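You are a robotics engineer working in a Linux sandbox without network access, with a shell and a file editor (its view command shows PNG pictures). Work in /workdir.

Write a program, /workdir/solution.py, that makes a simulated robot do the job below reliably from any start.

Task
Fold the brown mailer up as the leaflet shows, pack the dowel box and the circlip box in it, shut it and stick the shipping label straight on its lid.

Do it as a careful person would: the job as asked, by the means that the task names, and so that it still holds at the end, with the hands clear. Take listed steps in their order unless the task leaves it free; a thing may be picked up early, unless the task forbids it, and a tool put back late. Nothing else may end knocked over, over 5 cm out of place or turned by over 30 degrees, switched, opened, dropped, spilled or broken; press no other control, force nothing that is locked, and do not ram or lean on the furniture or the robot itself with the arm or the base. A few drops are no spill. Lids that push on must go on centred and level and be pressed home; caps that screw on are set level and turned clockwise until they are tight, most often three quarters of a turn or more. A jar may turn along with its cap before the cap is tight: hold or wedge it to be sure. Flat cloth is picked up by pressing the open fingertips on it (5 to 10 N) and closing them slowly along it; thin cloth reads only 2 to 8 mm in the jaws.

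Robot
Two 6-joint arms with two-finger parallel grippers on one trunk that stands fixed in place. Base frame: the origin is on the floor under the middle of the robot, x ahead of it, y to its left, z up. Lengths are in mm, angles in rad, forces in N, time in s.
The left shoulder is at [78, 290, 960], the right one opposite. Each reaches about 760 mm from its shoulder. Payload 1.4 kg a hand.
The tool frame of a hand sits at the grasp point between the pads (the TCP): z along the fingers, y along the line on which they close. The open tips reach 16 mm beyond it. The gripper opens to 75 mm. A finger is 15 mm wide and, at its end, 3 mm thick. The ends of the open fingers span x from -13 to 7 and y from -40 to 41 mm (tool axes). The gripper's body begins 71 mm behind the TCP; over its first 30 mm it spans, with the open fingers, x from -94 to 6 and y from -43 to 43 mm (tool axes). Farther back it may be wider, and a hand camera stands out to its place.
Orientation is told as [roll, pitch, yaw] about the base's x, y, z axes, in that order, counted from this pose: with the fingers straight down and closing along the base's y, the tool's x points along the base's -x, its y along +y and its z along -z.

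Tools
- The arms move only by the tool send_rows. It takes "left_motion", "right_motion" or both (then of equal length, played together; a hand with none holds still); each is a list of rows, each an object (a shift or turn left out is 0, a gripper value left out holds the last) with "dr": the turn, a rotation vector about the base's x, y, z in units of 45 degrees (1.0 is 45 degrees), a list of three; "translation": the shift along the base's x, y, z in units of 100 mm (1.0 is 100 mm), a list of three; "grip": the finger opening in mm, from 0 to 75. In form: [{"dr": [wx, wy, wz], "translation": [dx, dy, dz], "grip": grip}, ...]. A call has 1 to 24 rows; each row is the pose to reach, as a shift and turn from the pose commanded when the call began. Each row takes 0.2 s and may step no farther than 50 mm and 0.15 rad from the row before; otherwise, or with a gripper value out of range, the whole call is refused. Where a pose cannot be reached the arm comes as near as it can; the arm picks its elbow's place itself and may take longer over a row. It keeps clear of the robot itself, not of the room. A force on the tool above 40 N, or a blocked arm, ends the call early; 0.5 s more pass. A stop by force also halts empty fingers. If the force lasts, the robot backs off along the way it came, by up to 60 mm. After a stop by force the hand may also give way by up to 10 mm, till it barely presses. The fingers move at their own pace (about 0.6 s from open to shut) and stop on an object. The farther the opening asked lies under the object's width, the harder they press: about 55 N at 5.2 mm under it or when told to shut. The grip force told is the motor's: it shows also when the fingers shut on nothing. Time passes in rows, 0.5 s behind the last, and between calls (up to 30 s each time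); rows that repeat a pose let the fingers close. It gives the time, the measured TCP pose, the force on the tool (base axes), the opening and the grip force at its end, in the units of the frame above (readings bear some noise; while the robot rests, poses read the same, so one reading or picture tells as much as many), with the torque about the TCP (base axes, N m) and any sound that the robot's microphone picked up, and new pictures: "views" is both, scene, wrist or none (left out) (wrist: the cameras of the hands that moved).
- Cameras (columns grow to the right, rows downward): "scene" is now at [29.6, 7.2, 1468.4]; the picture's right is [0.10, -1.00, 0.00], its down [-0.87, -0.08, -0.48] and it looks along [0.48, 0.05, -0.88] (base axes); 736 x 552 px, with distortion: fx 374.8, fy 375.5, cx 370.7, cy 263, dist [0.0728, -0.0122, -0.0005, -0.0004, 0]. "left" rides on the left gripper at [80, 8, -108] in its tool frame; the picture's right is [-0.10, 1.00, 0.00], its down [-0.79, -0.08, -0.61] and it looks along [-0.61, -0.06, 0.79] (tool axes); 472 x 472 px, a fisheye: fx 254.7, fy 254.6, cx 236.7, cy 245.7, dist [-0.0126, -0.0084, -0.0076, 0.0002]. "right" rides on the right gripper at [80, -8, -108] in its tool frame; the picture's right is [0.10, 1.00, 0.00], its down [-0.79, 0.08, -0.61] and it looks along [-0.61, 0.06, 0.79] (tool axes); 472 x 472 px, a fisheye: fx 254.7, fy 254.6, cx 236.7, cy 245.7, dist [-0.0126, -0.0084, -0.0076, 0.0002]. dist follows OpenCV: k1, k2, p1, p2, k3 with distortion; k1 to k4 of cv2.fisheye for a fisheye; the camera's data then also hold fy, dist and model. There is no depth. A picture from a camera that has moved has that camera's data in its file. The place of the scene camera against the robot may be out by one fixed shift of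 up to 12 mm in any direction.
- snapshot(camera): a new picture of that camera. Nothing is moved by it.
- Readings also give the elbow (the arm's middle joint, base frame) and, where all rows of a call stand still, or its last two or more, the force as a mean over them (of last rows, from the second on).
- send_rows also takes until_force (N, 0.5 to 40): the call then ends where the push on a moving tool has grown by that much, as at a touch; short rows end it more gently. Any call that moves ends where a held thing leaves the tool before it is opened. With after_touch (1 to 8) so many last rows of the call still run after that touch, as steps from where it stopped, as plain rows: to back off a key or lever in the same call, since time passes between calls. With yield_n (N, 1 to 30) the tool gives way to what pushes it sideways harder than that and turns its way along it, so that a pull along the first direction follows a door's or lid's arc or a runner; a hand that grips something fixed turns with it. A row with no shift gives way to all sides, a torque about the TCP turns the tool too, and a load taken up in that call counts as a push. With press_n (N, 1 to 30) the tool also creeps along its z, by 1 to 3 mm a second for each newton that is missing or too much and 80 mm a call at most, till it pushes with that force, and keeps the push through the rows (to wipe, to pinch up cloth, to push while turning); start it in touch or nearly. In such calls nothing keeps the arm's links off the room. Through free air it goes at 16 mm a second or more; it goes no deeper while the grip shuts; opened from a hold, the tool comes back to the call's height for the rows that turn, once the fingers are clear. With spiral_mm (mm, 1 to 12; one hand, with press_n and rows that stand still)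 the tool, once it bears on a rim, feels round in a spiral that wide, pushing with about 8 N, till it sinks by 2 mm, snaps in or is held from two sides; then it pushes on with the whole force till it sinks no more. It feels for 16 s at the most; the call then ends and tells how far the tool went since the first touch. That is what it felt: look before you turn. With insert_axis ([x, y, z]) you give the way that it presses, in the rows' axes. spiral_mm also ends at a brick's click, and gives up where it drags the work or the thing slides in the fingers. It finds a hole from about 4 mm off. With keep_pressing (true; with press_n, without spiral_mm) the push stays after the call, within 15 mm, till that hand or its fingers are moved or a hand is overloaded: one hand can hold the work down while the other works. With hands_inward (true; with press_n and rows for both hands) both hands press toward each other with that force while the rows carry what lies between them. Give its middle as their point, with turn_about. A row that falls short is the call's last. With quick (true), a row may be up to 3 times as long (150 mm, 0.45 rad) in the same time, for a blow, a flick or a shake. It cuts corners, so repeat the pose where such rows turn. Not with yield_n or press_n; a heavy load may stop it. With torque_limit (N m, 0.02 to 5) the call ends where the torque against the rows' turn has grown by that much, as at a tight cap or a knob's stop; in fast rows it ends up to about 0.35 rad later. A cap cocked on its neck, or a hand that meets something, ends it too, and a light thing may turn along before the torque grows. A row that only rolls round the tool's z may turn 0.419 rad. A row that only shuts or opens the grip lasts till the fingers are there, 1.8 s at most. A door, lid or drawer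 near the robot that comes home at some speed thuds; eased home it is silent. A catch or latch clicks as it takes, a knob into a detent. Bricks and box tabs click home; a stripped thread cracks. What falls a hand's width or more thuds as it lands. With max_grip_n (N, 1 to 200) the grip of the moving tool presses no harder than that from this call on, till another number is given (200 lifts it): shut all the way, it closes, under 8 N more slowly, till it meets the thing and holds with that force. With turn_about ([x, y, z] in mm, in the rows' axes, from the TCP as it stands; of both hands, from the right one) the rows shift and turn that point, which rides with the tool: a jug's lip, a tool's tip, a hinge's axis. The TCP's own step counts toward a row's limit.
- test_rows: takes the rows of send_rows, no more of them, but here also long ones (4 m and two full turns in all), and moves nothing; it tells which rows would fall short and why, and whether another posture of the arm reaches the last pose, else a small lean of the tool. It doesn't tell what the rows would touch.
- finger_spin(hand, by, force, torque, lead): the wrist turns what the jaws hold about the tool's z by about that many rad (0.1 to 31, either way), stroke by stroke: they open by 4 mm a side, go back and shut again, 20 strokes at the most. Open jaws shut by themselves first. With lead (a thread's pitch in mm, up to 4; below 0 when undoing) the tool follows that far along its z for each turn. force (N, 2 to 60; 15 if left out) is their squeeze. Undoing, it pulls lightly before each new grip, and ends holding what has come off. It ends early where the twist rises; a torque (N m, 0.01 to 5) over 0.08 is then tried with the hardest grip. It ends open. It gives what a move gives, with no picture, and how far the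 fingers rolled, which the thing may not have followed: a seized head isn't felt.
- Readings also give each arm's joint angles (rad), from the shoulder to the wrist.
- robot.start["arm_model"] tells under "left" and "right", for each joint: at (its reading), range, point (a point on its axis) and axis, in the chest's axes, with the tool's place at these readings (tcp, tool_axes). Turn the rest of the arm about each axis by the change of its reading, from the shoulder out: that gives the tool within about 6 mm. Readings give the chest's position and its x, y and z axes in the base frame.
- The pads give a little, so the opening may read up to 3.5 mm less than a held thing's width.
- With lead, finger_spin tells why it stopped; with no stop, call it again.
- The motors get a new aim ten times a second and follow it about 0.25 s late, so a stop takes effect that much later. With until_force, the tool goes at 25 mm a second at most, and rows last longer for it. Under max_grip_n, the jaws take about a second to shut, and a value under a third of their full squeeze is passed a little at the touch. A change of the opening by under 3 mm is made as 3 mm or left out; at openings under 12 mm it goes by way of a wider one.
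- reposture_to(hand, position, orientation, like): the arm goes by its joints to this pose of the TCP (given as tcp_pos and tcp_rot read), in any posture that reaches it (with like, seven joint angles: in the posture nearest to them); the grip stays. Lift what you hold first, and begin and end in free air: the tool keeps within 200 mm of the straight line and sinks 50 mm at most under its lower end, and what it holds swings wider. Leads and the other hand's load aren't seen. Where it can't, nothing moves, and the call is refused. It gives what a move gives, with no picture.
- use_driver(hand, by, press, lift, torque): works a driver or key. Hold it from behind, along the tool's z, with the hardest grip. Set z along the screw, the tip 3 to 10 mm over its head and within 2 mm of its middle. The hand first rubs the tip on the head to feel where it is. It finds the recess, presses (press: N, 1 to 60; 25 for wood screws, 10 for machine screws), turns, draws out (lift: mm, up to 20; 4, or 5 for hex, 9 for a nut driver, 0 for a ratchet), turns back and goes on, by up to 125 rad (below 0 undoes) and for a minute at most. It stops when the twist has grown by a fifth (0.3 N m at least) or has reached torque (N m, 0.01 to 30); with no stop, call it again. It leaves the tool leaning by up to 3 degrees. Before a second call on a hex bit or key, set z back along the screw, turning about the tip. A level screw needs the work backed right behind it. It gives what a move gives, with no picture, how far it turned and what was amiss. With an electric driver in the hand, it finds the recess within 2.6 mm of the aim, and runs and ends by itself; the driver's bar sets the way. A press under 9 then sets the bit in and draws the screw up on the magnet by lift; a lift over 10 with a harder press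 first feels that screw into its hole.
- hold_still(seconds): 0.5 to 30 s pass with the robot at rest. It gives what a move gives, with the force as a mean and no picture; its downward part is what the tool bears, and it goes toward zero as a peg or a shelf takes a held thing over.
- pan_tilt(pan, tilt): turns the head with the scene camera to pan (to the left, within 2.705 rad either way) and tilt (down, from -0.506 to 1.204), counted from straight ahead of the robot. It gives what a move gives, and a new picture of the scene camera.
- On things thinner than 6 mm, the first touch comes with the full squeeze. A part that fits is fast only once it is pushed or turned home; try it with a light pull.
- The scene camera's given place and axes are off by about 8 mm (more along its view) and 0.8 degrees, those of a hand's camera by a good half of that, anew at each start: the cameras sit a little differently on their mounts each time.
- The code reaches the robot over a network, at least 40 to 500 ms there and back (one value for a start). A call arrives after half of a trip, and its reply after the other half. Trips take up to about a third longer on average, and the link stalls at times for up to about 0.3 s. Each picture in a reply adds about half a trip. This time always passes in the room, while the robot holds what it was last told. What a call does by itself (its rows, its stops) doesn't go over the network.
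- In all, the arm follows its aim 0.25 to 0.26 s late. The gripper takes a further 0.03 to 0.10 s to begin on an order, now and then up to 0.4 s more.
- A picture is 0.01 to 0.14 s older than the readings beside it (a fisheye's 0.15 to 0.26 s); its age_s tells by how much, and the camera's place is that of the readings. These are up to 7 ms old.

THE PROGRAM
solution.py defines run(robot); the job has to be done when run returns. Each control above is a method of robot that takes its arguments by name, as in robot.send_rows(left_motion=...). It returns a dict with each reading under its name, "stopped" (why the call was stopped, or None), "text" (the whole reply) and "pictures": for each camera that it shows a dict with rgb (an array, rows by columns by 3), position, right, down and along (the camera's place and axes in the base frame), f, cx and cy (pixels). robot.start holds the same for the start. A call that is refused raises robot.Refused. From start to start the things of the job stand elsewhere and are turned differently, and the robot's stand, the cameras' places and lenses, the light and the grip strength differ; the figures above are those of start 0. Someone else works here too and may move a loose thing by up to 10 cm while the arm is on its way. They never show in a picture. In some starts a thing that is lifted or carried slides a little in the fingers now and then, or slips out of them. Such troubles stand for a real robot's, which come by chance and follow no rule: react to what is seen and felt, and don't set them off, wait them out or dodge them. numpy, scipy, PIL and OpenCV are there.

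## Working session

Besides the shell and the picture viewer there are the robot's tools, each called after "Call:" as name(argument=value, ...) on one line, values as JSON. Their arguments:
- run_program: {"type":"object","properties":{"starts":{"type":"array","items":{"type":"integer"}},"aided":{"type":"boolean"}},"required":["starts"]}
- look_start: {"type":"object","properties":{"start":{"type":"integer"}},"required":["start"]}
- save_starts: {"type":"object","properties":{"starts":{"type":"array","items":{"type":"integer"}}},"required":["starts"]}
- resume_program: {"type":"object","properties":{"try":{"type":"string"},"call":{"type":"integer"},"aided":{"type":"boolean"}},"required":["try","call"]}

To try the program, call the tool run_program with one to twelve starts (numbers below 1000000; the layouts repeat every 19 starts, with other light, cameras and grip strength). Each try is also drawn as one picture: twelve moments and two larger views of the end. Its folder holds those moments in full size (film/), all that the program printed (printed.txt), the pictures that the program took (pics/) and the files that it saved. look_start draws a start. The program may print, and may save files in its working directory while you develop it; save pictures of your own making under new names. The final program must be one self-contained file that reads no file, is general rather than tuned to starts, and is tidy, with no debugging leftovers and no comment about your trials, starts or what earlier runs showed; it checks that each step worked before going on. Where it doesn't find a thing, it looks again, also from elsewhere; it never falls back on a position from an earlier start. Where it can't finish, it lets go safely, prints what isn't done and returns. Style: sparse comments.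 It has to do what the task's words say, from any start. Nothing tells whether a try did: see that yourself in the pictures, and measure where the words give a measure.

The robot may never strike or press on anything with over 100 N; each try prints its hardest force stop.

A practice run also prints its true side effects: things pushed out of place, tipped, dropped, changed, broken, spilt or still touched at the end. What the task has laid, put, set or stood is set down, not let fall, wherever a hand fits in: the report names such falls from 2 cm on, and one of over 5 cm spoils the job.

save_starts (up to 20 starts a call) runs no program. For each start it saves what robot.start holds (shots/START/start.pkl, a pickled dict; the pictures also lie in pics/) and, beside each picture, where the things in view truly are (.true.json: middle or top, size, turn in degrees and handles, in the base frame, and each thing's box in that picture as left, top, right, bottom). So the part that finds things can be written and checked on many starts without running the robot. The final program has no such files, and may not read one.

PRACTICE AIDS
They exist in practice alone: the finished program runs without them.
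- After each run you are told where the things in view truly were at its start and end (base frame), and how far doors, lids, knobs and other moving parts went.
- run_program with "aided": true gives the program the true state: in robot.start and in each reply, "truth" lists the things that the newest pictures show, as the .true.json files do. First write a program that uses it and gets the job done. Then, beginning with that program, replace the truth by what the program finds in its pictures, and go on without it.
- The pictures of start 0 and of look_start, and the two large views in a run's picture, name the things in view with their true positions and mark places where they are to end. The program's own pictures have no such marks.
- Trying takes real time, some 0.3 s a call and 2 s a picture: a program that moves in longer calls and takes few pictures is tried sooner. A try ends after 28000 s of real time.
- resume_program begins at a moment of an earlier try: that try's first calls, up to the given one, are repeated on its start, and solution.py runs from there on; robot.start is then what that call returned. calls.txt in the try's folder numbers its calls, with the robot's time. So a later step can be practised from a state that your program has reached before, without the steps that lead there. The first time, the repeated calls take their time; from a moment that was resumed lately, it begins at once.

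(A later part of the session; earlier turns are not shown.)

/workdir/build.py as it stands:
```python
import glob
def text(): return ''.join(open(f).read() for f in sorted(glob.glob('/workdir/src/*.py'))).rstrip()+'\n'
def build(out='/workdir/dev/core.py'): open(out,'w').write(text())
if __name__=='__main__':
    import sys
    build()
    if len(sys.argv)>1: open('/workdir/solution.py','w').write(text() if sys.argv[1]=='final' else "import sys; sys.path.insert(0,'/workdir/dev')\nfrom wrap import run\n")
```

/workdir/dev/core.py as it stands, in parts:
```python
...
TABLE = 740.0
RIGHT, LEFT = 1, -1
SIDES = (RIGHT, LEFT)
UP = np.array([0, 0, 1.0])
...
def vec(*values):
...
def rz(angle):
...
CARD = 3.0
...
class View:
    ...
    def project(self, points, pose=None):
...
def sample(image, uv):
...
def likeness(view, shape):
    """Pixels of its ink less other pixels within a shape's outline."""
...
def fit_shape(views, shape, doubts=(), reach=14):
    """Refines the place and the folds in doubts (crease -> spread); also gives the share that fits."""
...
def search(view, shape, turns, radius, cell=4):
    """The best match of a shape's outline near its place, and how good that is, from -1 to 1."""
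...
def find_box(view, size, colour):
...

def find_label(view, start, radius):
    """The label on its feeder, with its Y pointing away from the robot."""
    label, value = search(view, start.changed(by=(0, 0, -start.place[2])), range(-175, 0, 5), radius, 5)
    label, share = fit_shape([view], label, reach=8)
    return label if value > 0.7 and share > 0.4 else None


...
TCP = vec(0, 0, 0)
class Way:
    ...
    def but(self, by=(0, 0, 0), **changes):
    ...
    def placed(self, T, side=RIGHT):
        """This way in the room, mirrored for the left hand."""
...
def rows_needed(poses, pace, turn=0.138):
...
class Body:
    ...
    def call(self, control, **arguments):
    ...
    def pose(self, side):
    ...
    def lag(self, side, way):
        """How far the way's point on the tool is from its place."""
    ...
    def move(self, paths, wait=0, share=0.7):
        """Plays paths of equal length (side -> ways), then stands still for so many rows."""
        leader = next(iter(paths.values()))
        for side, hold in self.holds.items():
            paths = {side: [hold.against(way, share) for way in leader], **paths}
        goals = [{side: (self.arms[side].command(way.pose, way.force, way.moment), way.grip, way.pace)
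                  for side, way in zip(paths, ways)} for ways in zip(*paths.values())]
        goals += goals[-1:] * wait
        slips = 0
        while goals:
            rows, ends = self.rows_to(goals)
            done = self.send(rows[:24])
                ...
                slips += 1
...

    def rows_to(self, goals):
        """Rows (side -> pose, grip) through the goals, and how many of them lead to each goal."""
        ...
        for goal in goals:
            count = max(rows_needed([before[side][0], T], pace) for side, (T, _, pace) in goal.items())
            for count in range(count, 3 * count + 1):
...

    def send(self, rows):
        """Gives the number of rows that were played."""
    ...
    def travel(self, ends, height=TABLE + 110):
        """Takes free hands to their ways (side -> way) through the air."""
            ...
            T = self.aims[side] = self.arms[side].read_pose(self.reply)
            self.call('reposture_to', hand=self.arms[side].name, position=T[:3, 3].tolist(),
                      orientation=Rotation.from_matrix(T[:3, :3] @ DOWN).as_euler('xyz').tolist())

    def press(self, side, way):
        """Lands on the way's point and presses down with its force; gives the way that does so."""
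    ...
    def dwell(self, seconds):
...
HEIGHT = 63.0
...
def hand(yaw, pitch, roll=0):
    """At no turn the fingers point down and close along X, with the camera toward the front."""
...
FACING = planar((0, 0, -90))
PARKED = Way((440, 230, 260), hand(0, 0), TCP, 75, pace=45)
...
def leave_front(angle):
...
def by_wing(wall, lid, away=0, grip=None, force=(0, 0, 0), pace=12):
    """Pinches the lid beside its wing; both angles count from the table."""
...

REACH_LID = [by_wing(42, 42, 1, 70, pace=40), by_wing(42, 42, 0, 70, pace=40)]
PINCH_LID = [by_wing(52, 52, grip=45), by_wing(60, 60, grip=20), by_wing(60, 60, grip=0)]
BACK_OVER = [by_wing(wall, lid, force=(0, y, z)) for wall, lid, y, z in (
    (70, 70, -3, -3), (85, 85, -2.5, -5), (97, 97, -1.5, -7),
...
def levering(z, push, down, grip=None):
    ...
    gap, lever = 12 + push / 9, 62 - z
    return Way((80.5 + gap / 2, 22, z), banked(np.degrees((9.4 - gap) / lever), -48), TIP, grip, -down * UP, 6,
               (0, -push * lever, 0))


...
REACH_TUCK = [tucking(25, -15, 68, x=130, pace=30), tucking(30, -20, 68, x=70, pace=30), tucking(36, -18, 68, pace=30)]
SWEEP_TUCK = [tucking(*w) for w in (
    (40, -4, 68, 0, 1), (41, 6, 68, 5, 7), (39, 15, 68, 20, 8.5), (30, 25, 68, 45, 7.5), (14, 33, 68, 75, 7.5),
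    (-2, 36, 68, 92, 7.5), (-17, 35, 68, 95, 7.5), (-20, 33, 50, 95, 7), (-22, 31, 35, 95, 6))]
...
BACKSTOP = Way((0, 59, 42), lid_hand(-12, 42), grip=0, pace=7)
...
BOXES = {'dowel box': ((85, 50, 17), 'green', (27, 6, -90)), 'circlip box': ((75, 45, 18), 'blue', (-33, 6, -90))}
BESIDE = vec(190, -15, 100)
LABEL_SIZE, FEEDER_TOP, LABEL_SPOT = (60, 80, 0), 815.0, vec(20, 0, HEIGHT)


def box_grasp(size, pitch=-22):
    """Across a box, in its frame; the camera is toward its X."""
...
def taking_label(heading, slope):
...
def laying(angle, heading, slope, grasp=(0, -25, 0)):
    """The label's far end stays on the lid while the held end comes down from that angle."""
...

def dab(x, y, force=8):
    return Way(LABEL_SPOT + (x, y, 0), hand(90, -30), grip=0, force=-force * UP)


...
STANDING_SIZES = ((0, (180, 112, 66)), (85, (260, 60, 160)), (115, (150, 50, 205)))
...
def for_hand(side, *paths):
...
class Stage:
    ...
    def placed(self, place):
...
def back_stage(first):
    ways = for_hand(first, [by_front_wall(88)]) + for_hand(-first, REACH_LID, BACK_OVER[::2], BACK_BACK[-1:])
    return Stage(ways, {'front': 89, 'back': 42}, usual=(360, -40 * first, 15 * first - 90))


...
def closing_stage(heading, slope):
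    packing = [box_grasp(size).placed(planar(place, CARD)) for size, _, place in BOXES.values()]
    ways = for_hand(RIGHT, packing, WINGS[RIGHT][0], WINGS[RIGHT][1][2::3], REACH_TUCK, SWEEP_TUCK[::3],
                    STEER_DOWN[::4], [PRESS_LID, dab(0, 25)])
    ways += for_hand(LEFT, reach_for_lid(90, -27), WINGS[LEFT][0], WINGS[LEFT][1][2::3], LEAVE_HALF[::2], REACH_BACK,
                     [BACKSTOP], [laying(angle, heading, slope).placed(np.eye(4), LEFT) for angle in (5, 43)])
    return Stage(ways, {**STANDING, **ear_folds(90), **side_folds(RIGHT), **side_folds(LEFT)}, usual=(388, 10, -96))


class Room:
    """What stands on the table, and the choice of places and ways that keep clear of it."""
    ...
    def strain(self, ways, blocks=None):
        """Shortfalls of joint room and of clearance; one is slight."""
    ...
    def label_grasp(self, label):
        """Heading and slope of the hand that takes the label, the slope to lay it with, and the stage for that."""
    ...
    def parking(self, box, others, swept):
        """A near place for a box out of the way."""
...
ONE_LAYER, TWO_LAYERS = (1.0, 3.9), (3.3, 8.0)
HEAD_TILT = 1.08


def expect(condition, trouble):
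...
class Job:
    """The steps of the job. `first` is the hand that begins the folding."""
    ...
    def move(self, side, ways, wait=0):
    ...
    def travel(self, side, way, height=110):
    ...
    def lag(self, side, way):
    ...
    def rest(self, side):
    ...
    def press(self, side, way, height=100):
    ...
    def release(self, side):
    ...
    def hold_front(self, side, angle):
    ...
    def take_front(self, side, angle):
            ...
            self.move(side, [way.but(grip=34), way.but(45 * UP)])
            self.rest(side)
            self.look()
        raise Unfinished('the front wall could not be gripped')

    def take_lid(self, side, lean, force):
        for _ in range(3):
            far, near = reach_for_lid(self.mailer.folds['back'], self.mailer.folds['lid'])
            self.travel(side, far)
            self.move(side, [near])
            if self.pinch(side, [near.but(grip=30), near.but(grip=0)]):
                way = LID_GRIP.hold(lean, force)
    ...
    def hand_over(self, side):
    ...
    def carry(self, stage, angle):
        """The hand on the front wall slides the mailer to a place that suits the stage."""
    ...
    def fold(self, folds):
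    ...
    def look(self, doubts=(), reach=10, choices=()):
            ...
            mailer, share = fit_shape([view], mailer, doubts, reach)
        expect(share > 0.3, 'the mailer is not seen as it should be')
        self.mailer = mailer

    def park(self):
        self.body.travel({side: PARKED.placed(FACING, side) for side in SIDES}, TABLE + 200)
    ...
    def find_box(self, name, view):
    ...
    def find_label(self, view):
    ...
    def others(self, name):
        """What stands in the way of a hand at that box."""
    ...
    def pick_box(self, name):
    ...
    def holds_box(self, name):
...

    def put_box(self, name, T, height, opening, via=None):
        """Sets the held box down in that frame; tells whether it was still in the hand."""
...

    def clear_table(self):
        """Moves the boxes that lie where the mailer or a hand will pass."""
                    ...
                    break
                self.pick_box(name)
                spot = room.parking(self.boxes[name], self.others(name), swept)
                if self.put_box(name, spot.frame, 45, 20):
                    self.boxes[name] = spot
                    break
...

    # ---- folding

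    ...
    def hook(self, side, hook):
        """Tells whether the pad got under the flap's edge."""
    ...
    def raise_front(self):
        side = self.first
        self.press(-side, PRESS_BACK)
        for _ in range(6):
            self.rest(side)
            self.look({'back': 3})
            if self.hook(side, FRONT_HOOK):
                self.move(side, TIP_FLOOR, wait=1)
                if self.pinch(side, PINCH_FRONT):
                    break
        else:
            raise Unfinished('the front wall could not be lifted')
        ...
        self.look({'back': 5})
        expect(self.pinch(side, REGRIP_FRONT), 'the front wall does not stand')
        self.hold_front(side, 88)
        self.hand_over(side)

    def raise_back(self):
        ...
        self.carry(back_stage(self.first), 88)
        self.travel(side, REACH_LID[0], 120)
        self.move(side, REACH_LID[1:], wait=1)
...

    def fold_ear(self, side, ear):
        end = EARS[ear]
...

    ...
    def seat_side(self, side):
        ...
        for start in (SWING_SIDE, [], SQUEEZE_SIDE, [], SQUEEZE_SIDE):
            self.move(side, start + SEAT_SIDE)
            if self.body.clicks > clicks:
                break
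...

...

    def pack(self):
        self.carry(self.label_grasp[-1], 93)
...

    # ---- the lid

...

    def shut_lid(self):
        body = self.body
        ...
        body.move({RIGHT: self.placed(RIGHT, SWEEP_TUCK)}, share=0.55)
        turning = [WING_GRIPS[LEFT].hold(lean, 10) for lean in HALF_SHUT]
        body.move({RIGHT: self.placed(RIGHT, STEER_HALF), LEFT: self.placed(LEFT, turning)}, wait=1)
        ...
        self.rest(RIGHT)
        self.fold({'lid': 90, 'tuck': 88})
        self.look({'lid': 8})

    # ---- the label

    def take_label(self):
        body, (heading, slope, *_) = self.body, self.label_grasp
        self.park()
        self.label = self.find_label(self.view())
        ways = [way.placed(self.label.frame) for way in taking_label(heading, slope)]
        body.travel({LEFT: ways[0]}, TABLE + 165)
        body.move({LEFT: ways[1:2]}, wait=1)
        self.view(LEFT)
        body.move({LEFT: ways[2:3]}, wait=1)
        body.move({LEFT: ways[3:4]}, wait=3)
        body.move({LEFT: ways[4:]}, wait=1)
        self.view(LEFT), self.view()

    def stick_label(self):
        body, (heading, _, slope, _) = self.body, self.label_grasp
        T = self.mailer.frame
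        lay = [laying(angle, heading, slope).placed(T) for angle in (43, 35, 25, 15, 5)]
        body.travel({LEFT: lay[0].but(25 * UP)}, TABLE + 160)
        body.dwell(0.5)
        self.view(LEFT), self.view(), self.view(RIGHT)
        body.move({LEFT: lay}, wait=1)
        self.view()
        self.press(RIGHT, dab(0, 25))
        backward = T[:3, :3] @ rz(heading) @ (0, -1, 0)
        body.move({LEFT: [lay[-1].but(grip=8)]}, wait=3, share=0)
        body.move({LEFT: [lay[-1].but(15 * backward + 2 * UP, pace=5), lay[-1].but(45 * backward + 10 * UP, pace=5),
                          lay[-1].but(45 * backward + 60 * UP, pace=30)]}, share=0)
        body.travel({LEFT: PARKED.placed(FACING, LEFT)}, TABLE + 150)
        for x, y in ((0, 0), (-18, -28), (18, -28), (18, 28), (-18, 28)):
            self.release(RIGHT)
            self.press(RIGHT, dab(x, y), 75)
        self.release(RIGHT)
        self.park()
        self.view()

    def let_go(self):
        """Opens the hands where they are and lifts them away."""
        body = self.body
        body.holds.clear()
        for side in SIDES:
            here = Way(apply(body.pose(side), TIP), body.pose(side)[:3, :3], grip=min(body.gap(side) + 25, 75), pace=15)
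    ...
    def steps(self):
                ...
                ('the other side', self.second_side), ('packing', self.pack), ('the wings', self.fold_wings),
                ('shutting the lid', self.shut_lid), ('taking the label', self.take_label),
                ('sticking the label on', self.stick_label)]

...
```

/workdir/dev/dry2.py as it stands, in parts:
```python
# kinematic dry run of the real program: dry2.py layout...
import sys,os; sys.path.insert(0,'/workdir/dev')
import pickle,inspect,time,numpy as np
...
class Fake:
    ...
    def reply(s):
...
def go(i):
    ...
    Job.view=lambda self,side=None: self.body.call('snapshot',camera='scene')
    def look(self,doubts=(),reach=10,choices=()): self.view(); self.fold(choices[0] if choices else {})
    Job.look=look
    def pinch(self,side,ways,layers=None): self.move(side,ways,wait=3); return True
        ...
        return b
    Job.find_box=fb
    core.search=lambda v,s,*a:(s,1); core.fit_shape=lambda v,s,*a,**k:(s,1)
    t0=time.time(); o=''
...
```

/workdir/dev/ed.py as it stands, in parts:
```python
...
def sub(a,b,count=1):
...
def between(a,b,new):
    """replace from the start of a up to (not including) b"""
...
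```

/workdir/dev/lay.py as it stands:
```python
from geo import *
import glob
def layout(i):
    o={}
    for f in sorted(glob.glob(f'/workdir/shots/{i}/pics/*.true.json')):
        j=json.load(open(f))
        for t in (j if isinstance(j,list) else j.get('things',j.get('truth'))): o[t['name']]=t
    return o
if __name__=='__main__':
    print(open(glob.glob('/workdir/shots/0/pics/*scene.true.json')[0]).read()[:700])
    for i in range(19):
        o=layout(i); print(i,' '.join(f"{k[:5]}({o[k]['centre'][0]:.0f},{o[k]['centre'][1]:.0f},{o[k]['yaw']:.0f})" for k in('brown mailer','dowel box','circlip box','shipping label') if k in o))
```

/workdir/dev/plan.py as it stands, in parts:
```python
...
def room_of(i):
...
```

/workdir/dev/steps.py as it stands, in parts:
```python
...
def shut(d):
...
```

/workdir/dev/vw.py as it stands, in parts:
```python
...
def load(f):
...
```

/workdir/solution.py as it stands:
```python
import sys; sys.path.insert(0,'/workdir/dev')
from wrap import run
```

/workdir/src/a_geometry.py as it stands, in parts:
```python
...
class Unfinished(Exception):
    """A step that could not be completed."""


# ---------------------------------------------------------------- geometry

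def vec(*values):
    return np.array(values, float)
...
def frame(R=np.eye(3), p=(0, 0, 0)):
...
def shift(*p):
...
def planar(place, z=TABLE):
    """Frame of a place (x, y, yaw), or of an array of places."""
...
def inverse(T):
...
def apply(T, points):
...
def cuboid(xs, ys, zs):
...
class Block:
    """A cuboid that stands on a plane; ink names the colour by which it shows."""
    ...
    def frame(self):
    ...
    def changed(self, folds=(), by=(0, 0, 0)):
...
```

```bash
cd /workdir; cp -r src /tmp/src_093; python - <<'E'
import sys; sys.path.insert(0,'/workdir/dev')
from ed import *
# ---- force stops
between('''        slips = 0
        while goals:''','''    def rows_to(''','''        slips = bumps = 0
        while goals:
            rows, ends = self.rows_to(goals, 0.5 if bumps else 1)
            done = self.send(rows[:24])
            stop = self.reply['stopped']
            if stop and 'left the tool' in self.reply['text'] and slips < 5:
                slips += 1
            elif stop and not bumps:
                bumps += 1
            elif stop:
                raise Stopped(f'a hand was stopped: {stop}')
            elif done < min(len(rows), 24):
                done = min(end for end in ends if end >= done)
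            goals = goals[sum(end <= done for end in ends):]

''')
sub('''    def rows_to(self, goals):''','''    def rows_to(self, goals, speed):''')
sub('''rows_needed([before[side][0], T], pace) for side''','''rows_needed([before[side][0], T], pace * speed) for side''')
sub('''    """A step that could not be completed."""
''','''    """A step that could not be completed."""


class Stopped(Unfinished):
    """A hand met more force than the robot allows, also when it went slowly."""
''')
sub('''            self.call('reposture_to', hand=self.arms[side].name, position=T[:3, 3].tolist(),
                      orientation=Rotation.from_matrix(T[:3, :3] @ DOWN).as_euler('xyz').tolist())''',
'''            with suppress(self.robot.Refused):
                self.call('reposture_to', hand=self.arms[side].name, position=T[:3, 3].tolist(),
                          orientation=Rotation.from_matrix(T[:3, :3] @ DOWN).as_euler('xyz').tolist())''')
sub('''            self.move(side, start + SEAT_SIDE)
''','''            with suppress(Stopped):
                self.move(side, start + SEAT_SIDE)
''')
sub('''-down * UP, 6,
''','''-down * UP, 5,
''')
# ---- front and back
sub('''        self.press(-side, PRESS_BACK)
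        for _ in range(6):
            self.rest(side)
            self.look({'back': 3})
            if self.hook(side, FRONT_HOOK):
                self.move(side, TIP_FLOOR, wait=1)
                if self.pinch(side, PINCH_FRONT):
                    break
        else:''','''        self.rest(side)
        self.press(-side, PRESS_BACK)
        for _ in range(6):
            self.look({'back': 3})
            if self.hook(side, FRONT_HOOK):
                self.move(side, TIP_FLOOR, wait=1)
                if self.pinch(side, PINCH_FRONT):
                    break
            self.rest(side)
        else:''')
sub('''        expect(self.pinch(side, REGRIP_FRONT), 'the front wall does not stand')
        self.hold_front(side, 88)
        self.hand_over(side)
''','''        if self.pinch(side, REGRIP_FRONT):
            self.hold_front(side, 88)
            self.hand_over(side)
        else:
            self.move(side, leave_front(88))
            self.take_front(side, 88)
''')
between('''        self.travel(side, REACH_LID[0], 120)''','''    def fold_ear(''','''        raised = {'back': 82, 'lid': -30, **{('back ear', end): -13 for end in SIDES}}
        for _ in range(3):
            far, near, *pinch = reach_for_wing(self.mailer.folds['back'], self.mailer.folds['lid'])
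            self.travel(side, far, 120)
            self.move(side, [near], wait=1)
            if self.pinch(side, pinch):
                self.move(side, BACK_OVER, wait=1)
                self.body.dwell(6)
                self.move(side, BACK_BACK)
            else:
                self.move(side, [near, far])
            self.rest(side)
            self.look({'back': 8, 'lid': 8}, choices=[raised, {**dict.fromkeys(raised, 0), 'back': 42}])
            if self.mailer.folds['back'] > 68:
                return self.fold({ear: -13 for ear in raised if 'back ear' in ear})
        raise Unfinished('the back wall could not be raised')

''')
between('''REACH_LID = [''','''BACK_OVER = [''','''def reach_for_wing(wall, lid):
    """Beside the leaning lid, onto it, and then up with it while the jaws shut."""
    return [by_wing(wall, wall + lid, 1, 70, pace=40), by_wing(wall, wall + lid, 0, 70, pace=40),
            by_wing(wall + 10, wall + lid + 10, grip=45), by_wing(60, 60, grip=20), by_wing(60, 60, grip=0)]


''')
sub('''for_hand(-first, REACH_LID, BACK_OVER[::2], BACK_BACK[-1:])''','''for_hand(-first, reach_for_wing(42, 0)[:2], BACK_OVER[::2], BACK_BACK[-1:])''')
sub('LEAVE_HALF[::2], REACH_BACK,','LEAVE_HALF[1:], REACH_BACK,')
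sub('''hand(90, -30), grip=0, force=-force * UP)''','''hand(90, -30, 12), grip=0, force=-force * UP)''')
E
grep -n "'back': 42\|fit card.*bw=" runs/093_start*/log.txt | grep "^runs[^:]*:\([0-9]*\):[0-9]* .* bw=[345]" | cut -c1-140
```

```text
runs/093_start0/log.txt:33:68   fit card [ 354.   48. -119.] share 0.92 err 4.3,2.7,0.3 bw=43(42) [1]
runs/093_start0/log.txt:38:75   fit card [ 355.   48. -119.] share 0.85 err 4.1,2.8,-0.2 bw=42(42) [1]
runs/093_start11/log.txt:38:75   fit card [ 401.   56. -110.] share 0.94 err 2.1,1.6,1.2 bw=43(42) [1]
runs/093_start11/log.txt:43:82   fit card [ 403.   56. -111.] share 0.89 err 2.7,1.9,0.3 bw=41(42) [1]
runs/093_start13/log.txt:49:97   fit card [363.  54. 247.] share 0.94 err -8.7,-0.6,0.6 bw=43(42) [1]
runs/093_start13/log.txt:54:104   fit card [364.  55. 246.] share 0.86 err -8.6,-0.4,0.0 bw=42(42) [1]
runs/093_start2/log.txt:31:64   fit card [407. -59. -71.] share 0.93 err 4.3,-5.4,-1.2 bw=44(42) [1]
runs/093_start2/log.txt:36:71   fit card [410. -60. -69.] share 0.90 err 3.9,-5.3,-0.5 bw=43(42) [1]
runs/093_start7/log.txt:36:71   fit card [424. -90. -68.] share 0.92 err -3.2,1.1,-0.1 bw=41(43) [1]
runs/093_start7/log.txt:41:78   fit card [425. -91. -67.] share 0.89 err -3.5,1.4,0.3 bw=42(42) [1]
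runs/093_start9/log.txt:33:69   fit card [410. -47. -69.] share 0.91 err 7.7,-1.9,-0.8 bw=43(42) [1]
runs/093_start9/log.txt:38:76   fit card [411. -47. -68.] share 0.88 err 8.0,-2.5,-1.0 bw=42(42) [1]
```

```bash
cd /workdir; python - <<'E'
import sys; sys.path.insert(0,'/workdir/dev')
from ed import *
sub('''                return self.fold({ear: -13 for ear in raised if 'back ear' in ear})
''','''                return
''')
# ---- boxes
between('''    def put_box(self''','''    def clear_table(''','''    def put_box(self, name, T, height, opening):
        """Sets the held box down in that frame, from that height, and takes the hand away."""
        body, (size, colour, _) = self.body, BOXES[name]
        grasp = box_grasp(size)
        above = grasp.placed(T).but(height * UP, pace=25)
        body.travel({RIGHT: above}, above.point[2])
        for _ in range(3):
            body.move({RIGHT: [above]}, wait=1)
            if not self.holds_box(name):
                break
            held = Block((0, 0, 0), size, body.pose(RIGHT) @ inverse(grasp.pose), colour)
            held, share = fit_shape([self.view(RIGHT)], held, reach=10)
            way = grasp.placed(T @ shift(-held.place[0] * (share > 0.4), 0, 0))
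            way = way.but(-body.lag(RIGHT, above) * (0.7, 0.7, 0))
            body.move({RIGHT: [way.but(height * UP), way.but(12 * UP, pace=14), way.but(force=-2 * UP, pace=4)]}, wait=1)
            if body.lag(RIGHT, way)[2] < 24:
                body.move({RIGHT: [way.but(grip=size[1] + opening)]}, wait=2)
                body.move({RIGHT: [way.but(20 * UP), way.but(height * UP, pace=20)]})
                break
        else:
            raise Unfinished(f'the {name} could not be set down')
        body.travel({RIGHT: PARKED.placed(FACING)}, above.point[2])
        self.boxes[name] = self.find_box(name, self.view())

''')
between('''                self.pick_box(name)
                spot = room.parking''','''    # ---- folding''','''                self.pick_box(name)
                self.put_box(name, room.parking(self.boxes[name], self.others(name), swept).frame, 40, 20)

''')
between('''    def pack(self):''','''    # ---- the lid''','''    def pack_box(self, name):
        size, _, place = BOXES[name]
        self.boxes[name] = self.find_box(name, self.view())
        for _ in range(4):
            self.pick_box(name)
            self.look({'lid': 8})
            T = self.mailer.frame
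            beside = box_grasp(size).placed(T @ planar((190, -15, place[2]), 40))
            if apply(inverse(T), self.boxes[name].frame[:3, 3])[0] > 160:
                self.body.travel({RIGHT: beside}, beside.point[2])
            self.put_box(name, T @ planar(place, CARD), 86, 7)
            self.look({'lid': 8})
            if (abs(apply(inverse(self.mailer.frame), self.boxes[name].frame[:3, 3]))[:2] < (60, 35)).all():
                return self.boxes.pop(name)
        raise Unfinished(f'the {name} is not in the mailer')

    def pack(self):
        self.carry(self.label_grasp[-1], 93)
        for side in SIDES:
            self.release(side)
        self.park()
        self.look({'lid': 8})
        for name in BOXES:
            self.pack_box(name)

''')
sub('''BESIDE = vec(190, -15, 100)
''','')
# ---- lid
between('''    def shut_lid(self):''','''        turning = [''','''    def fold_tuck(self):
        self.move(RIGHT, REACH_TUCK[:-1])
        for effort in (1.15, 1.45, 1.75):
            self.move(RIGHT, REACH_TUCK[-1:])
            for path in ([way.but(force=effort * way.force) for way in SWEEP_TUCK[:4]], SWEEP_TUCK[4:]):
                self.body.move({RIGHT: self.placed(RIGHT, path)}, wait=1, share=0.55)
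                if self.lag(RIGHT, path[-1])[1] > 13:
                    self.move(RIGHT, [path[-1].but((0, 40, 0), grip=68, force=TCP, pace=20)])
                    break
            else:
                return
        raise Unfinished('the tuck flap could not be folded')

    def shut_lid(self):
        body = self.body
        self.fold_tuck()
''')
sub('''        self.fold({'lid': 90, 'tuck': 88})
        self.look({'lid': 8})
''','''        self.fold(SHUT)
        self.look()
        view = self.view(RIGHT)
        seen = fit_shape([view], self.mailer, reach=6)[0]
        expect(max((SHUT, *AJAR), key=lambda folds: likeness(view, seen.changed(folds))) is SHUT, 'the lid is not shut')
''')
sub('''HEAD_TILT = 1.08
''','''SHUT, *AJAR = ({'lid': lid, 'tuck': tuck} for lid, tuck in ((90, 88), (72, 90), (60, 75), (60, 10)))
HEAD_TILT = 1.08
''')
# ---- label
between('''    def take_label(self):''','''    def let_go(self):''','''    def take_label(self):
        body, (heading, slope, *_) = self.body, self.label_grasp
        self.park()
        self.label = self.find_label(self.view())
        ways = [way.placed(self.label.frame) for way in taking_label(heading, slope)]
        body.travel({LEFT: ways[0]}, TABLE + 165)
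        body.move({LEFT: ways[1:3]}, wait=1)
        body.move({LEFT: ways[3:4]}, wait=3)
        body.move({LEFT: ways[4:]}, wait=1)

    def label_on_lid(self):
        """The label's place in the mailer's frame, if it lies on the lid."""
        view = self.view()
        label = Block((*LABEL_SPOT[:2], 0), LABEL_SIZE, self.mailer.frame @ shift(0, 0, HEIGHT), 'paper')
        fits = [fit_shape([view], start, reach=8) for start in (label, search(view, label, range(-30, 31, 5), 30, 2)[0])]
        label, share = max(fits, key=lambda fit: fit[1])
        return label.place if share > 0.5 and likeness(view, label) > 300 else None

    def lay_label(self):
        """Lays the held label straight on the lid; gives the frame of the hand's path, if the label is there."""
        heading, _, slope, _ = self.label_grasp
        self.look()
        T = self.mailer.frame
        lay = [laying(angle, heading, slope) for angle in (43, 35, 25, 15, 5)]
        self.body.travel({LEFT: lay[0].but(25 * UP).placed(T)}, TABLE + 160)
        for last in (False, False, True):
            self.body.move({LEFT: [way.placed(T) for way in (lay[0].but(25 * UP), *lay)]}, wait=1)
            place = self.label_on_lid()
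            if place is not None and (last or (abs(place - LAID) < (12, 8, 5)).all()):
                return T
            self.body.move({LEFT: [way.placed(T) for way in (*lay[::-1], lay[0].but(25 * UP))]})
            if place is None:
                return None
            T = T @ planar(LAID, 0) @ inverse(planar(place, 0))

    def stick_label(self):
        body, (heading, _, slope, _) = self.body, self.label_grasp
        for _ in range(3):
            self.take_label()
            T = self.lay_label()
            if T is not None:
                break
        else:
            raise Unfinished('the label did not come along')
        self.press(RIGHT, dab(0, 25))
        opened, *away = (way.placed(T) for way in leaving_label(heading, slope))
        body.move({LEFT: [opened]}, wait=3, share=0)
        body.move({LEFT: away}, share=0)
        body.travel({LEFT: PARKED.placed(FACING, LEFT)}, TABLE + 150)
        for x, y in ((0, 0), (-18, -28), (18, -28), (18, 28), (-18, 28)):
            self.release(RIGHT)
            self.press(RIGHT, dab(x, y), 75)
        self.release(RIGHT)
        self.park()
        self.look()
        place = self.label_on_lid()
        expect(place is not None and abs(place[2]) < 10, 'the label is not straight on the lid')

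''')
sub('''('shutting the lid', self.shut_lid), ('taking the label', self.take_label),
                ('sticking the label on', self.stick_label)]''','''('shutting the lid', self.shut_lid), ('the label', self.stick_label)]''')
sub('''def dab(x, y''','''def leaving_label(heading, slope):
    way, backward = laying(5, heading, slope).but(grip=8, pace=5), rz(heading) @ (0, -1, 0)
    return [way, way.but(12 * backward + 2 * UP), way.but(24 * backward + 6 * UP),
            way.but(24 * backward + (-50, 0, 45), pace=25)]


def dab(x, y''')
sub('''vec(20, 0, HEIGHT)
''','''vec(20, 0, HEIGHT)
LAID = vec(19, 4, 2.5)        # where a label that will lie right is seen while its near end is still held up
''')
sub('''[BACKSTOP], [laying(angle, heading, slope).placed(np.eye(4), LEFT) for angle in (5, 43)])''',
'''[BACKSTOP], [way.placed(np.eye(4), LEFT) for way in labelling])''')
sub('''    ways = for_hand(RIGHT, packing,''','''    labelling = [laying(43, heading, slope), *leaving_label(heading, slope)[::2]]
    ways = for_hand(RIGHT, packing,''')
E
python build.py dev; cat > /tmp/t1.py <<'E'
import sys; sys.path.insert(0,'/workdir/dev')
from vw import *
for r in ('2','11','9','13','7'):
    fs=[f for f in sorted(glob.glob(f'/workdir/runs/093_start{r}/v*s.pkl'))]
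    D=[(f,pickle.load(open(f,'rb'))['where']) for f in fs]
    pk=[f for f,w in D if w.startswith('pack')]
    o=r
    for f in (pk[-3],pk[-1]):
        v,d=load(f); T=inverse(d['mailer'].frame); o+=' '+f[-9:-4]
        for n in BOXES:
            b=find_box(v,*BOXES[n][:2]); o+=' '+(str(apply(T,b.frame[:3,3])[:2].round()) if b else 'None')
    for f in (fs[-2],fs[-1],fs[-4]):
        v,d=load(f); j=Job.__new__(Job); j.mailer=d['mailer']; j.view=lambda: v
        p=j.label_on_lid(); o+=f' L{p}'
        if p is not None: o+=f"{likeness(v,Block(p,LABEL_SIZE,j.mailer.frame@shift(0,0,HEIGHT),'paper')):.0f}"
    print(o)
E
python /tmp/t1.py
```

```text
2 v214s None [328.  -8.] v228s None None L[17.5  2.1  3.8]519 L[16.8 -2.4  1.9]775 LNone
11 v222s None [336. 124.] v236s None None L[11.9  6.4  2.5]387 LNone LNone
9 v226s None [261. 148.] v240s None None L[20.2  7.1  2. ]435 L[19.8  1.1  2. ]624 LNone
13 v258s None [ 328. -114.] v272s None None LNone L[18.8  0.3  2.2]601 LNone
7 v225s None [368. 111.] v239s None None L[16.5  4.5  4.3]438 L[15.9  1.   0.3]691 LNone
```

```bash
cd /workdir; cat > /tmp/t1.py <<'E'
import sys; sys.path.insert(0,'/workdir/dev')
from vw import *
rows=[]
for r,n in (('2',228),('11',236),('9',240),('13',272),('7',239)):
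    v,d=load(f'/workdir/runs/093_start{r}/v{n}s.pkl'); u,w=v.project(apply(d['mailer'].frame,(0,0,20))).astype(int)
    c=lambda im:cv2.resize(im[w-45:w+40,u-55:u+55],None,fx=3,fy=3,interpolation=cv2.INTER_NEAREST)
    g=lambda *a:(np.stack(a,-1)*255).astype(np.uint8)
    rows.append(np.vstack([c(d['rgb'][...,::-1]),c(g(v.colours['blue'],v.colours['green'],v.inks['paper'])),c(g(v.inks['blue'],v.inks['green'],v.inks['card']))]))
cv2.imwrite('/tmp/a.png',np.hstack(rows))
E
python /tmp/t1.py
```

```text
(no output)
```

View /tmp/a.png

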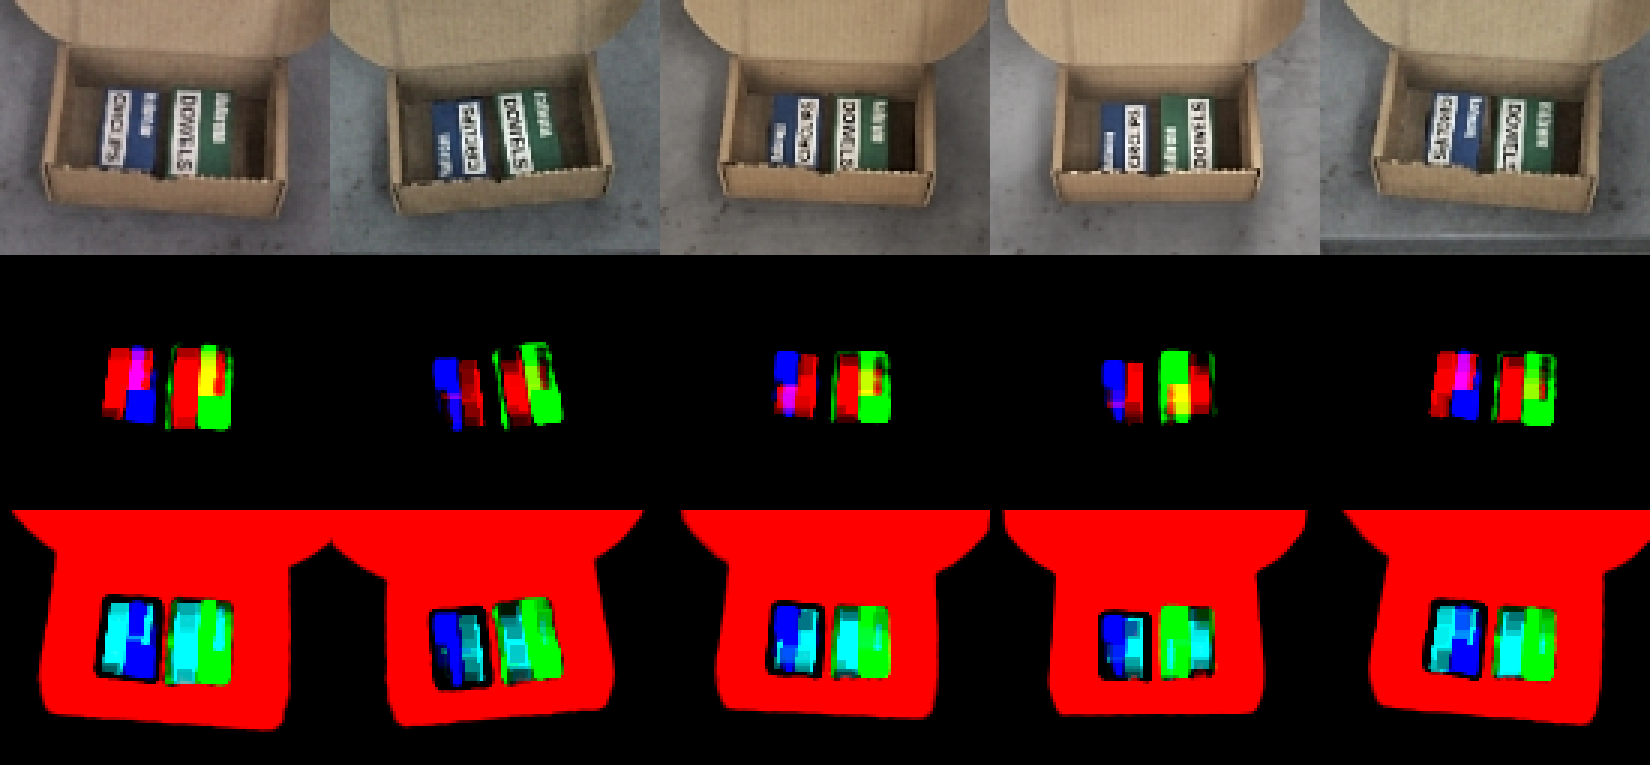

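```bash
cd /workdir; python - <<'E'
import sys; sys.path.insert(0,'/workdir/dev')
from ed import *
sub('''        body.travel({RIGHT: PARKED.placed(FACING)}, above.point[2])
        self.boxes[name] = self.find_box(name, self.view())
''','''        body.travel({RIGHT: PARKED.placed(FACING)}, above.point[2])
''')
sub('''self.others(name), swept).frame, 40, 20)
''','''self.others(name), swept).frame, 40, 20)
                self.boxes[name] = self.find_box(name, self.view())
''')
between('''    def pack_box(self, name):''','''    def pack(self):''','''    def pack_box(self, name):
        size, colour, place = BOXES[name]
        for _ in range(4):
            self.boxes[name] = self.find_box(name, self.view())
            self.pick_box(name)
            self.look({'lid': 8})
            T = self.mailer.frame
            beside = box_grasp(size).placed(T @ planar((190, -15, place[2]), 40))
            if apply(inverse(T), self.boxes[name].frame[:3, 3])[0] > 160:
                self.body.travel({RIGHT: beside}, beside.point[2])
            self.put_box(name, T @ planar(place, CARD), 86, 7)
            view = self.look({'lid': 8})
            if colour_inside(view, self.mailer, colour) > 250:
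                return self.boxes.pop(name)
        raise Unfinished(f'the {name} is not in the mailer')

''')
sub('''        expect(share > 0.3, 'the mailer is not seen as it should be')
        self.mailer = mailer
''','''        expect(share > 0.3, 'the mailer is not seen as it should be')
        self.mailer = mailer
        return view
''')
sub('''def find_label(view, start, radius):''','''def colour_inside(view, mailer, colour):
    """Area of a box's colour that shows over the mailer's floor."""
    uv = view.project(apply(mailer.frame, cuboid(range(-76, 77, 2), range(-46, 49, 2), [20])))
    return 4 * sample(view.colours[colour] * view.free, uv).sum()


def find_label(view, start, radius):''')
sub('likeness(view, label) > 300','likeness(view, label) > 120')
E
python build.py dev; cat > /tmp/t1.py <<'E'
import sys; sys.path.insert(0,'/workdir/dev')
from vw import *
for r in ('2','11','9','13','7'):
    fs=[f for f in sorted(glob.glob(f'/workdir/runs/093_start{r}/v*s.pkl'))]
    D=[(f,pickle.load(open(f,'rb'))['where']) for f in fs]
    pk=[f for f,w in D if w.startswith('pack')]
    o=r
    for f in (pk[-5],pk[-3],pk[-1]):
        v,d=load(f); o+=' '+str([round(colour_inside(v,d['mailer'],c)) for c in('green','blue')])
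    for f in (fs[-2],fs[-1],fs[-4],fs[-5]):
        v,d=load(f); j=Job.__new__(Job); j.mailer=d['mailer']; j.view=lambda: v
        p=j.label_on_lid(); o+=f' L{p}'
        if p is not None: o+=f"{likeness(v,Block(p,LABEL_SIZE,j.mailer.frame@shift(0,0,HEIGHT),'paper')):.0f}"
    print(o)
E
python /tmp/t1.py
python - <<'E'
import re
s=open('/workdir/dev/dry2.py').read()
s=s.replace("self.view(); self.fold(choices[0] if choices else {})","self.view(); self.fold(choices[0] if choices else {})\n    core.colour_inside=lambda *a:999; core.likeness=lambda v,s:s.folds['lid']; Job.label_on_lid=lambda self:LAID")
open('/workdir/dev/dry2.py','w').write(s)
E
(python dev/dry2.py 2 > /tmp/d1.txt 2>&1 &  python dev/dry2.py 6 > /tmp/d2.txt 2>&1; wait); cat /tmp/d1.txt /tmp/d2.txt
```

```text
2 [0, 0] [1652, 0] [1693, 1141] L[17.5  2.1  3.8]519 L[16.8 -2.4  1.9]775 LNone LNone
11 [0, 0] [1784, 0] [1896, 1042] L[11.9  6.4  2.5]387 LNone LNone LNone
9 [0, 0] [1737, 0] [1899, 1092] L[20.2  7.1  2. ]435 L[19.8  1.1  2. ]624 LNone LNone
13 [0, 0] [1838, 0] [1929, 962] L[21.4  4.3  5.5]154 L[18.8  0.3  2.2]601 LNone LNone
7 [0, 0] [1660, 0] [1697, 1177] L[16.5  4.5  4.3]438 L[15.9  1.   0.3]691 LNone LNone
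   225 pack/pack_box/pick_box/travel  card 6
   232 pack/pack_box/travel  card 2
   296 stick_label/take_label/park/travel  joint ('left', 3) 0
   332 stick_label/park/travel  joint ('right', 3) 2
2 first 1 lab (10, 28, 38)  0:21 1:62 2:18 3:59 4:26 5:70 6:66 7:64 8:59 9:50 10:40 11:70 | calls 333 pics 68 t 604 cpu 34
   118 drag_blank/travel  plate 12
   149 raise_front  feeder 1
   151 raise_front  feeder 9
   243 second_side/take_front/hand_over/release  feeder 11
   265 second_side/latch_side/seat_side  hands 19
   266 second_side/latch_side/seat_side  hands 9
   267 second_side/latch_side/seat_side  hands 9
   350 stick_label/take_label/park/travel  joint ('left', 3) -0
   359 stick_label/press/travel/travel  hands 1
   361 stick_label/press/press  hands 17
   364 stick_label/travel  hands 11
6 first -1 lab (30, 34, 38)  0:21 1:124 2:35 3:58 4:31 5:71 6:66 7:64 8:58 9:49 10:40 11:66 | calls 387 pics 80 t 684 cpu 43
```

```bash
cd /workdir; python - <<'E'
import sys; sys.path.insert(0,'/workdir/dev')
from ed import *
between('''        view = self.view()
        label = Block((*LABEL_SPOT''','''    def lay_label(''','''        views = [self.view(), self.view(RIGHT)]
        label = Block((*LABEL_SPOT[:2], 0), LABEL_SIZE, self.mailer.frame @ shift(0, 0, HEIGHT), 'paper')
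        starts = [label] + [search(view, label, range(-30, 31, 5), 30, 2)[0] for view in views]
        label, share = max((fit_shape(views, start, reach=8) for start in starts), key=lambda fit: fit[1])
        return label.place if share > 0.4 and sum(likeness(view, label) for view in views) > 150 else None

''')
sub('''        self.park()
        self.label = self.find_label(self.view())''','''        body.travel({LEFT: PARKED.placed(FACING, LEFT)}, TABLE + 200)
        self.label = self.find_label(self.view())''')
sub('''        heading, _, slope, _ = self.label_grasp
        self.look()
''','''        heading, _, slope, _ = self.label_grasp
        self.look()
        self.rest(RIGHT)
''')
sub('''        self.release(RIGHT)
        self.park()
        self.look()
        place = self.label_on_lid()
''','''        self.release(RIGHT)
        self.rest(RIGHT)
        self.look()
        place = self.label_on_lid()
        self.park()
''')
s=open('/workdir/dev/dry2.py').read()
s=s.replace("    Job.find_box=fb\n","    Job.find_box=fb; _put=Job.put_box\n    def put(self,name,T,*a): _put(self,name,T,*a); self.boxes[name]=Block((*T[:2,3],np.degrees(np.arctan2(T[1,0],T[0,0]))),BOXES[name][0],ink=BOXES[name][1])\n    Job.put_box=put\n")
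open('/workdir/dev/dry2.py','w').write(s)
E
cat > dev/dryall.sh <<'E'
cd /workdir; L="${@:-$(seq 0 18)}"; rm -f /tmp/dry*.txt; echo $L | tr ' ' '\n' | xargs -P 2 -I{} sh -c 'python dev/dry2.py {} > /tmp/dry{}.txt 2>&1'; python - $L <<'F'
import re,collections,sys
agg=collections.defaultdict(dict)
for i in sys.argv[1:]:
    for l in open(f'/tmp/dry{i}.txt'):
        if not re.match(r'\s+\d+ ',l):
            if ' first ' not in l: print(i,l.rstrip())
            continue
        n,w,rest=l.split(None,2); w=re.sub('(/travel)+','/t',w)[-36:]
        for k,v in re.findall(r"(hands|card|plate|leaf|feeder|joint \S+ \d\)) (-?\d+)",rest):
            k=k.replace("('",'').replace("',",'').replace(')','')
            agg[w,k][i]=min(int(v),agg[w,k].get(i,99))
for (w,k),d in agg.items():
    if min(d.values())<10 and 'joint' not in k and 'release' not in w: print(w,k,' '.join(f'{i}:{v}' for i,v in d.items()))
F
E
python build.py dev; bash dev/dryall.sh
```

```text
second_side/latch_side/seat_side hands 0:16 1:13 3:13 6:9 8:12 10:16 12:14 14:18 18:13
pack/pack_box/pick_box/t leaf 0:8
clear_table/pick_box plate 3:2 13:10
clear_table/put_box/t plate 3:1 13:10 17:0
stick_label/lay_label/t hands 3:1 5:2 6:2 10:8 12:9 13:17
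stick_label/lay_label hands 3:2 5:4 6:2 10:6 12:6
stick_label/t hands 3:6 5:7 6:11
first_side/raise_side/hook feeder 4:10 7:3 17:14
first_side/latch_side/seat_side plate 4:6 17:5
pack/pack_box/t card 4:10 11:1 12:2
shut_lid feeder 4:8 17:9
pack/pack_box/pick_box/t card 5:4 12:2 16:2
pack/pack_box/put_box/t card 5:1
raise_front feeder 6:1 10:10 12:1
pack/pack_box/pick_box plate 8:-1
pack/pack_box/t plate 8:-1 17:9
```

```bash
cd /workdir; cat > /tmp/t3.py <<'E'
import sys; sys.path.insert(0,'/tmp'); sys.path.insert(0,'/workdir/dev')
from t2 import *
from plan import room_of
for i in range(19):
    arms,table,lf,label,m,boxes=room_of(i); R=Room(arms,table,lf,label); o=f'{i} '
    st=[Block((0,y,0),size,planar((400,-10,-93))) for y,size in STANDING_SIZES]
    for n,b in boxes.items():
        def c(p,blocks):
            return min(int((R.strain(for_hand(RIGHT,[w,w.but(100*UP)]),blocks)**2).sum()) for t in(0,180) for w in [box_grasp(b.size,p).placed(b.changed(by=(0,0,t)).frame)])
        o+=f'  {b.place} {[c(p,[lf]) for p in(-22,-5,12)]} later {c(-22,[lf,*st])}'
    print(o)
E
python /tmp/t3.py
```

```text
0   [ 564. -256. -102.] [0, 2, 0] later 0  [ 464. -216.   -3.] [0, 0, 26] later 3
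1   [ 549. -294.  144.] [0, 3, 124] later 0  [ 353. -437.  -11.] [0, 0, 0] later 0
2   [ 580. -194.  133.] [1, 63, 8] later 97  [ 374. -335. -161.] [0, 0, 0] later 0
3   [ 577. -271. -169.] [0, 190, 530] later 0  [ 307. -302.  154.] [2, 0, 0] later 2
4   [ 518. -352.  -79.] [0, 0, 0] later 0  [ 320. -363. -121.] [0, 0, 0] later 0
5   [ 629. -118.  -35.] [502, 817, 205] later 614  [ 600. -224. -100.] [98, 191, 49] later 98
6   [ 508. -240.  139.] [0, 0, 38] later 2  [ 401. -318.  117.] [0, 0, 0] later 0
7   [ 648. -342.  105.] [651, 800, 467] later 651  [ 553. -357. -104.] [0, 0, 0] later 0
8   [ 456. -320.  109.] [0, 0, 0] later 0  [ 302. -329.  -26.] [3, 0, 0] later 3
9   [ 484. -343.   98.] [0, 0, 0] later 0  [ 658. -277.    8.] [222, 815, 572] later 222
10   [ 408. -221.  -75.] [0, 0, 0] later 4  [ 539. -240. -155.] [0, 1, 354] later 0
11   [ 637. -212.  139.] [281, 599, 79] later 325  [ 529. -292.    0.] [0, 0, 467] later 0
12   [ 571. -263.  113.] [0, 6, 0] later 30  [ 466. -300.   80.] [0, 0, 0] later 0
13   [ 445. -316.  100.] [0, 0, 0] later 0  [ 320. -271.  -19.] [1, 0, 0] later 1
14   [ 506. -224.   76.] [0, 0, 0] later 4  [ 394. -245.   63.] [0, 0, 0] later 0
15   [ 565. -263.  -56.] [0, 16, 4] later 27  [ 450. -364. -145.] [0, 0, 0] later 0
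16   [ 544. -181.   94.] [0, 0, 0] later 29  [ 639. -194. -110.] [461, 755, 225] later 461
17   [ 412. -333.   10.] [0, 0, 0] later 0  [ 279. -326. -120.] [0, 0, 0] later 0
18   [ 567. -270.   43.] [0, 70, 102] later 0  [ 428. -331. -108.] [0, 0, 0] later 0
```

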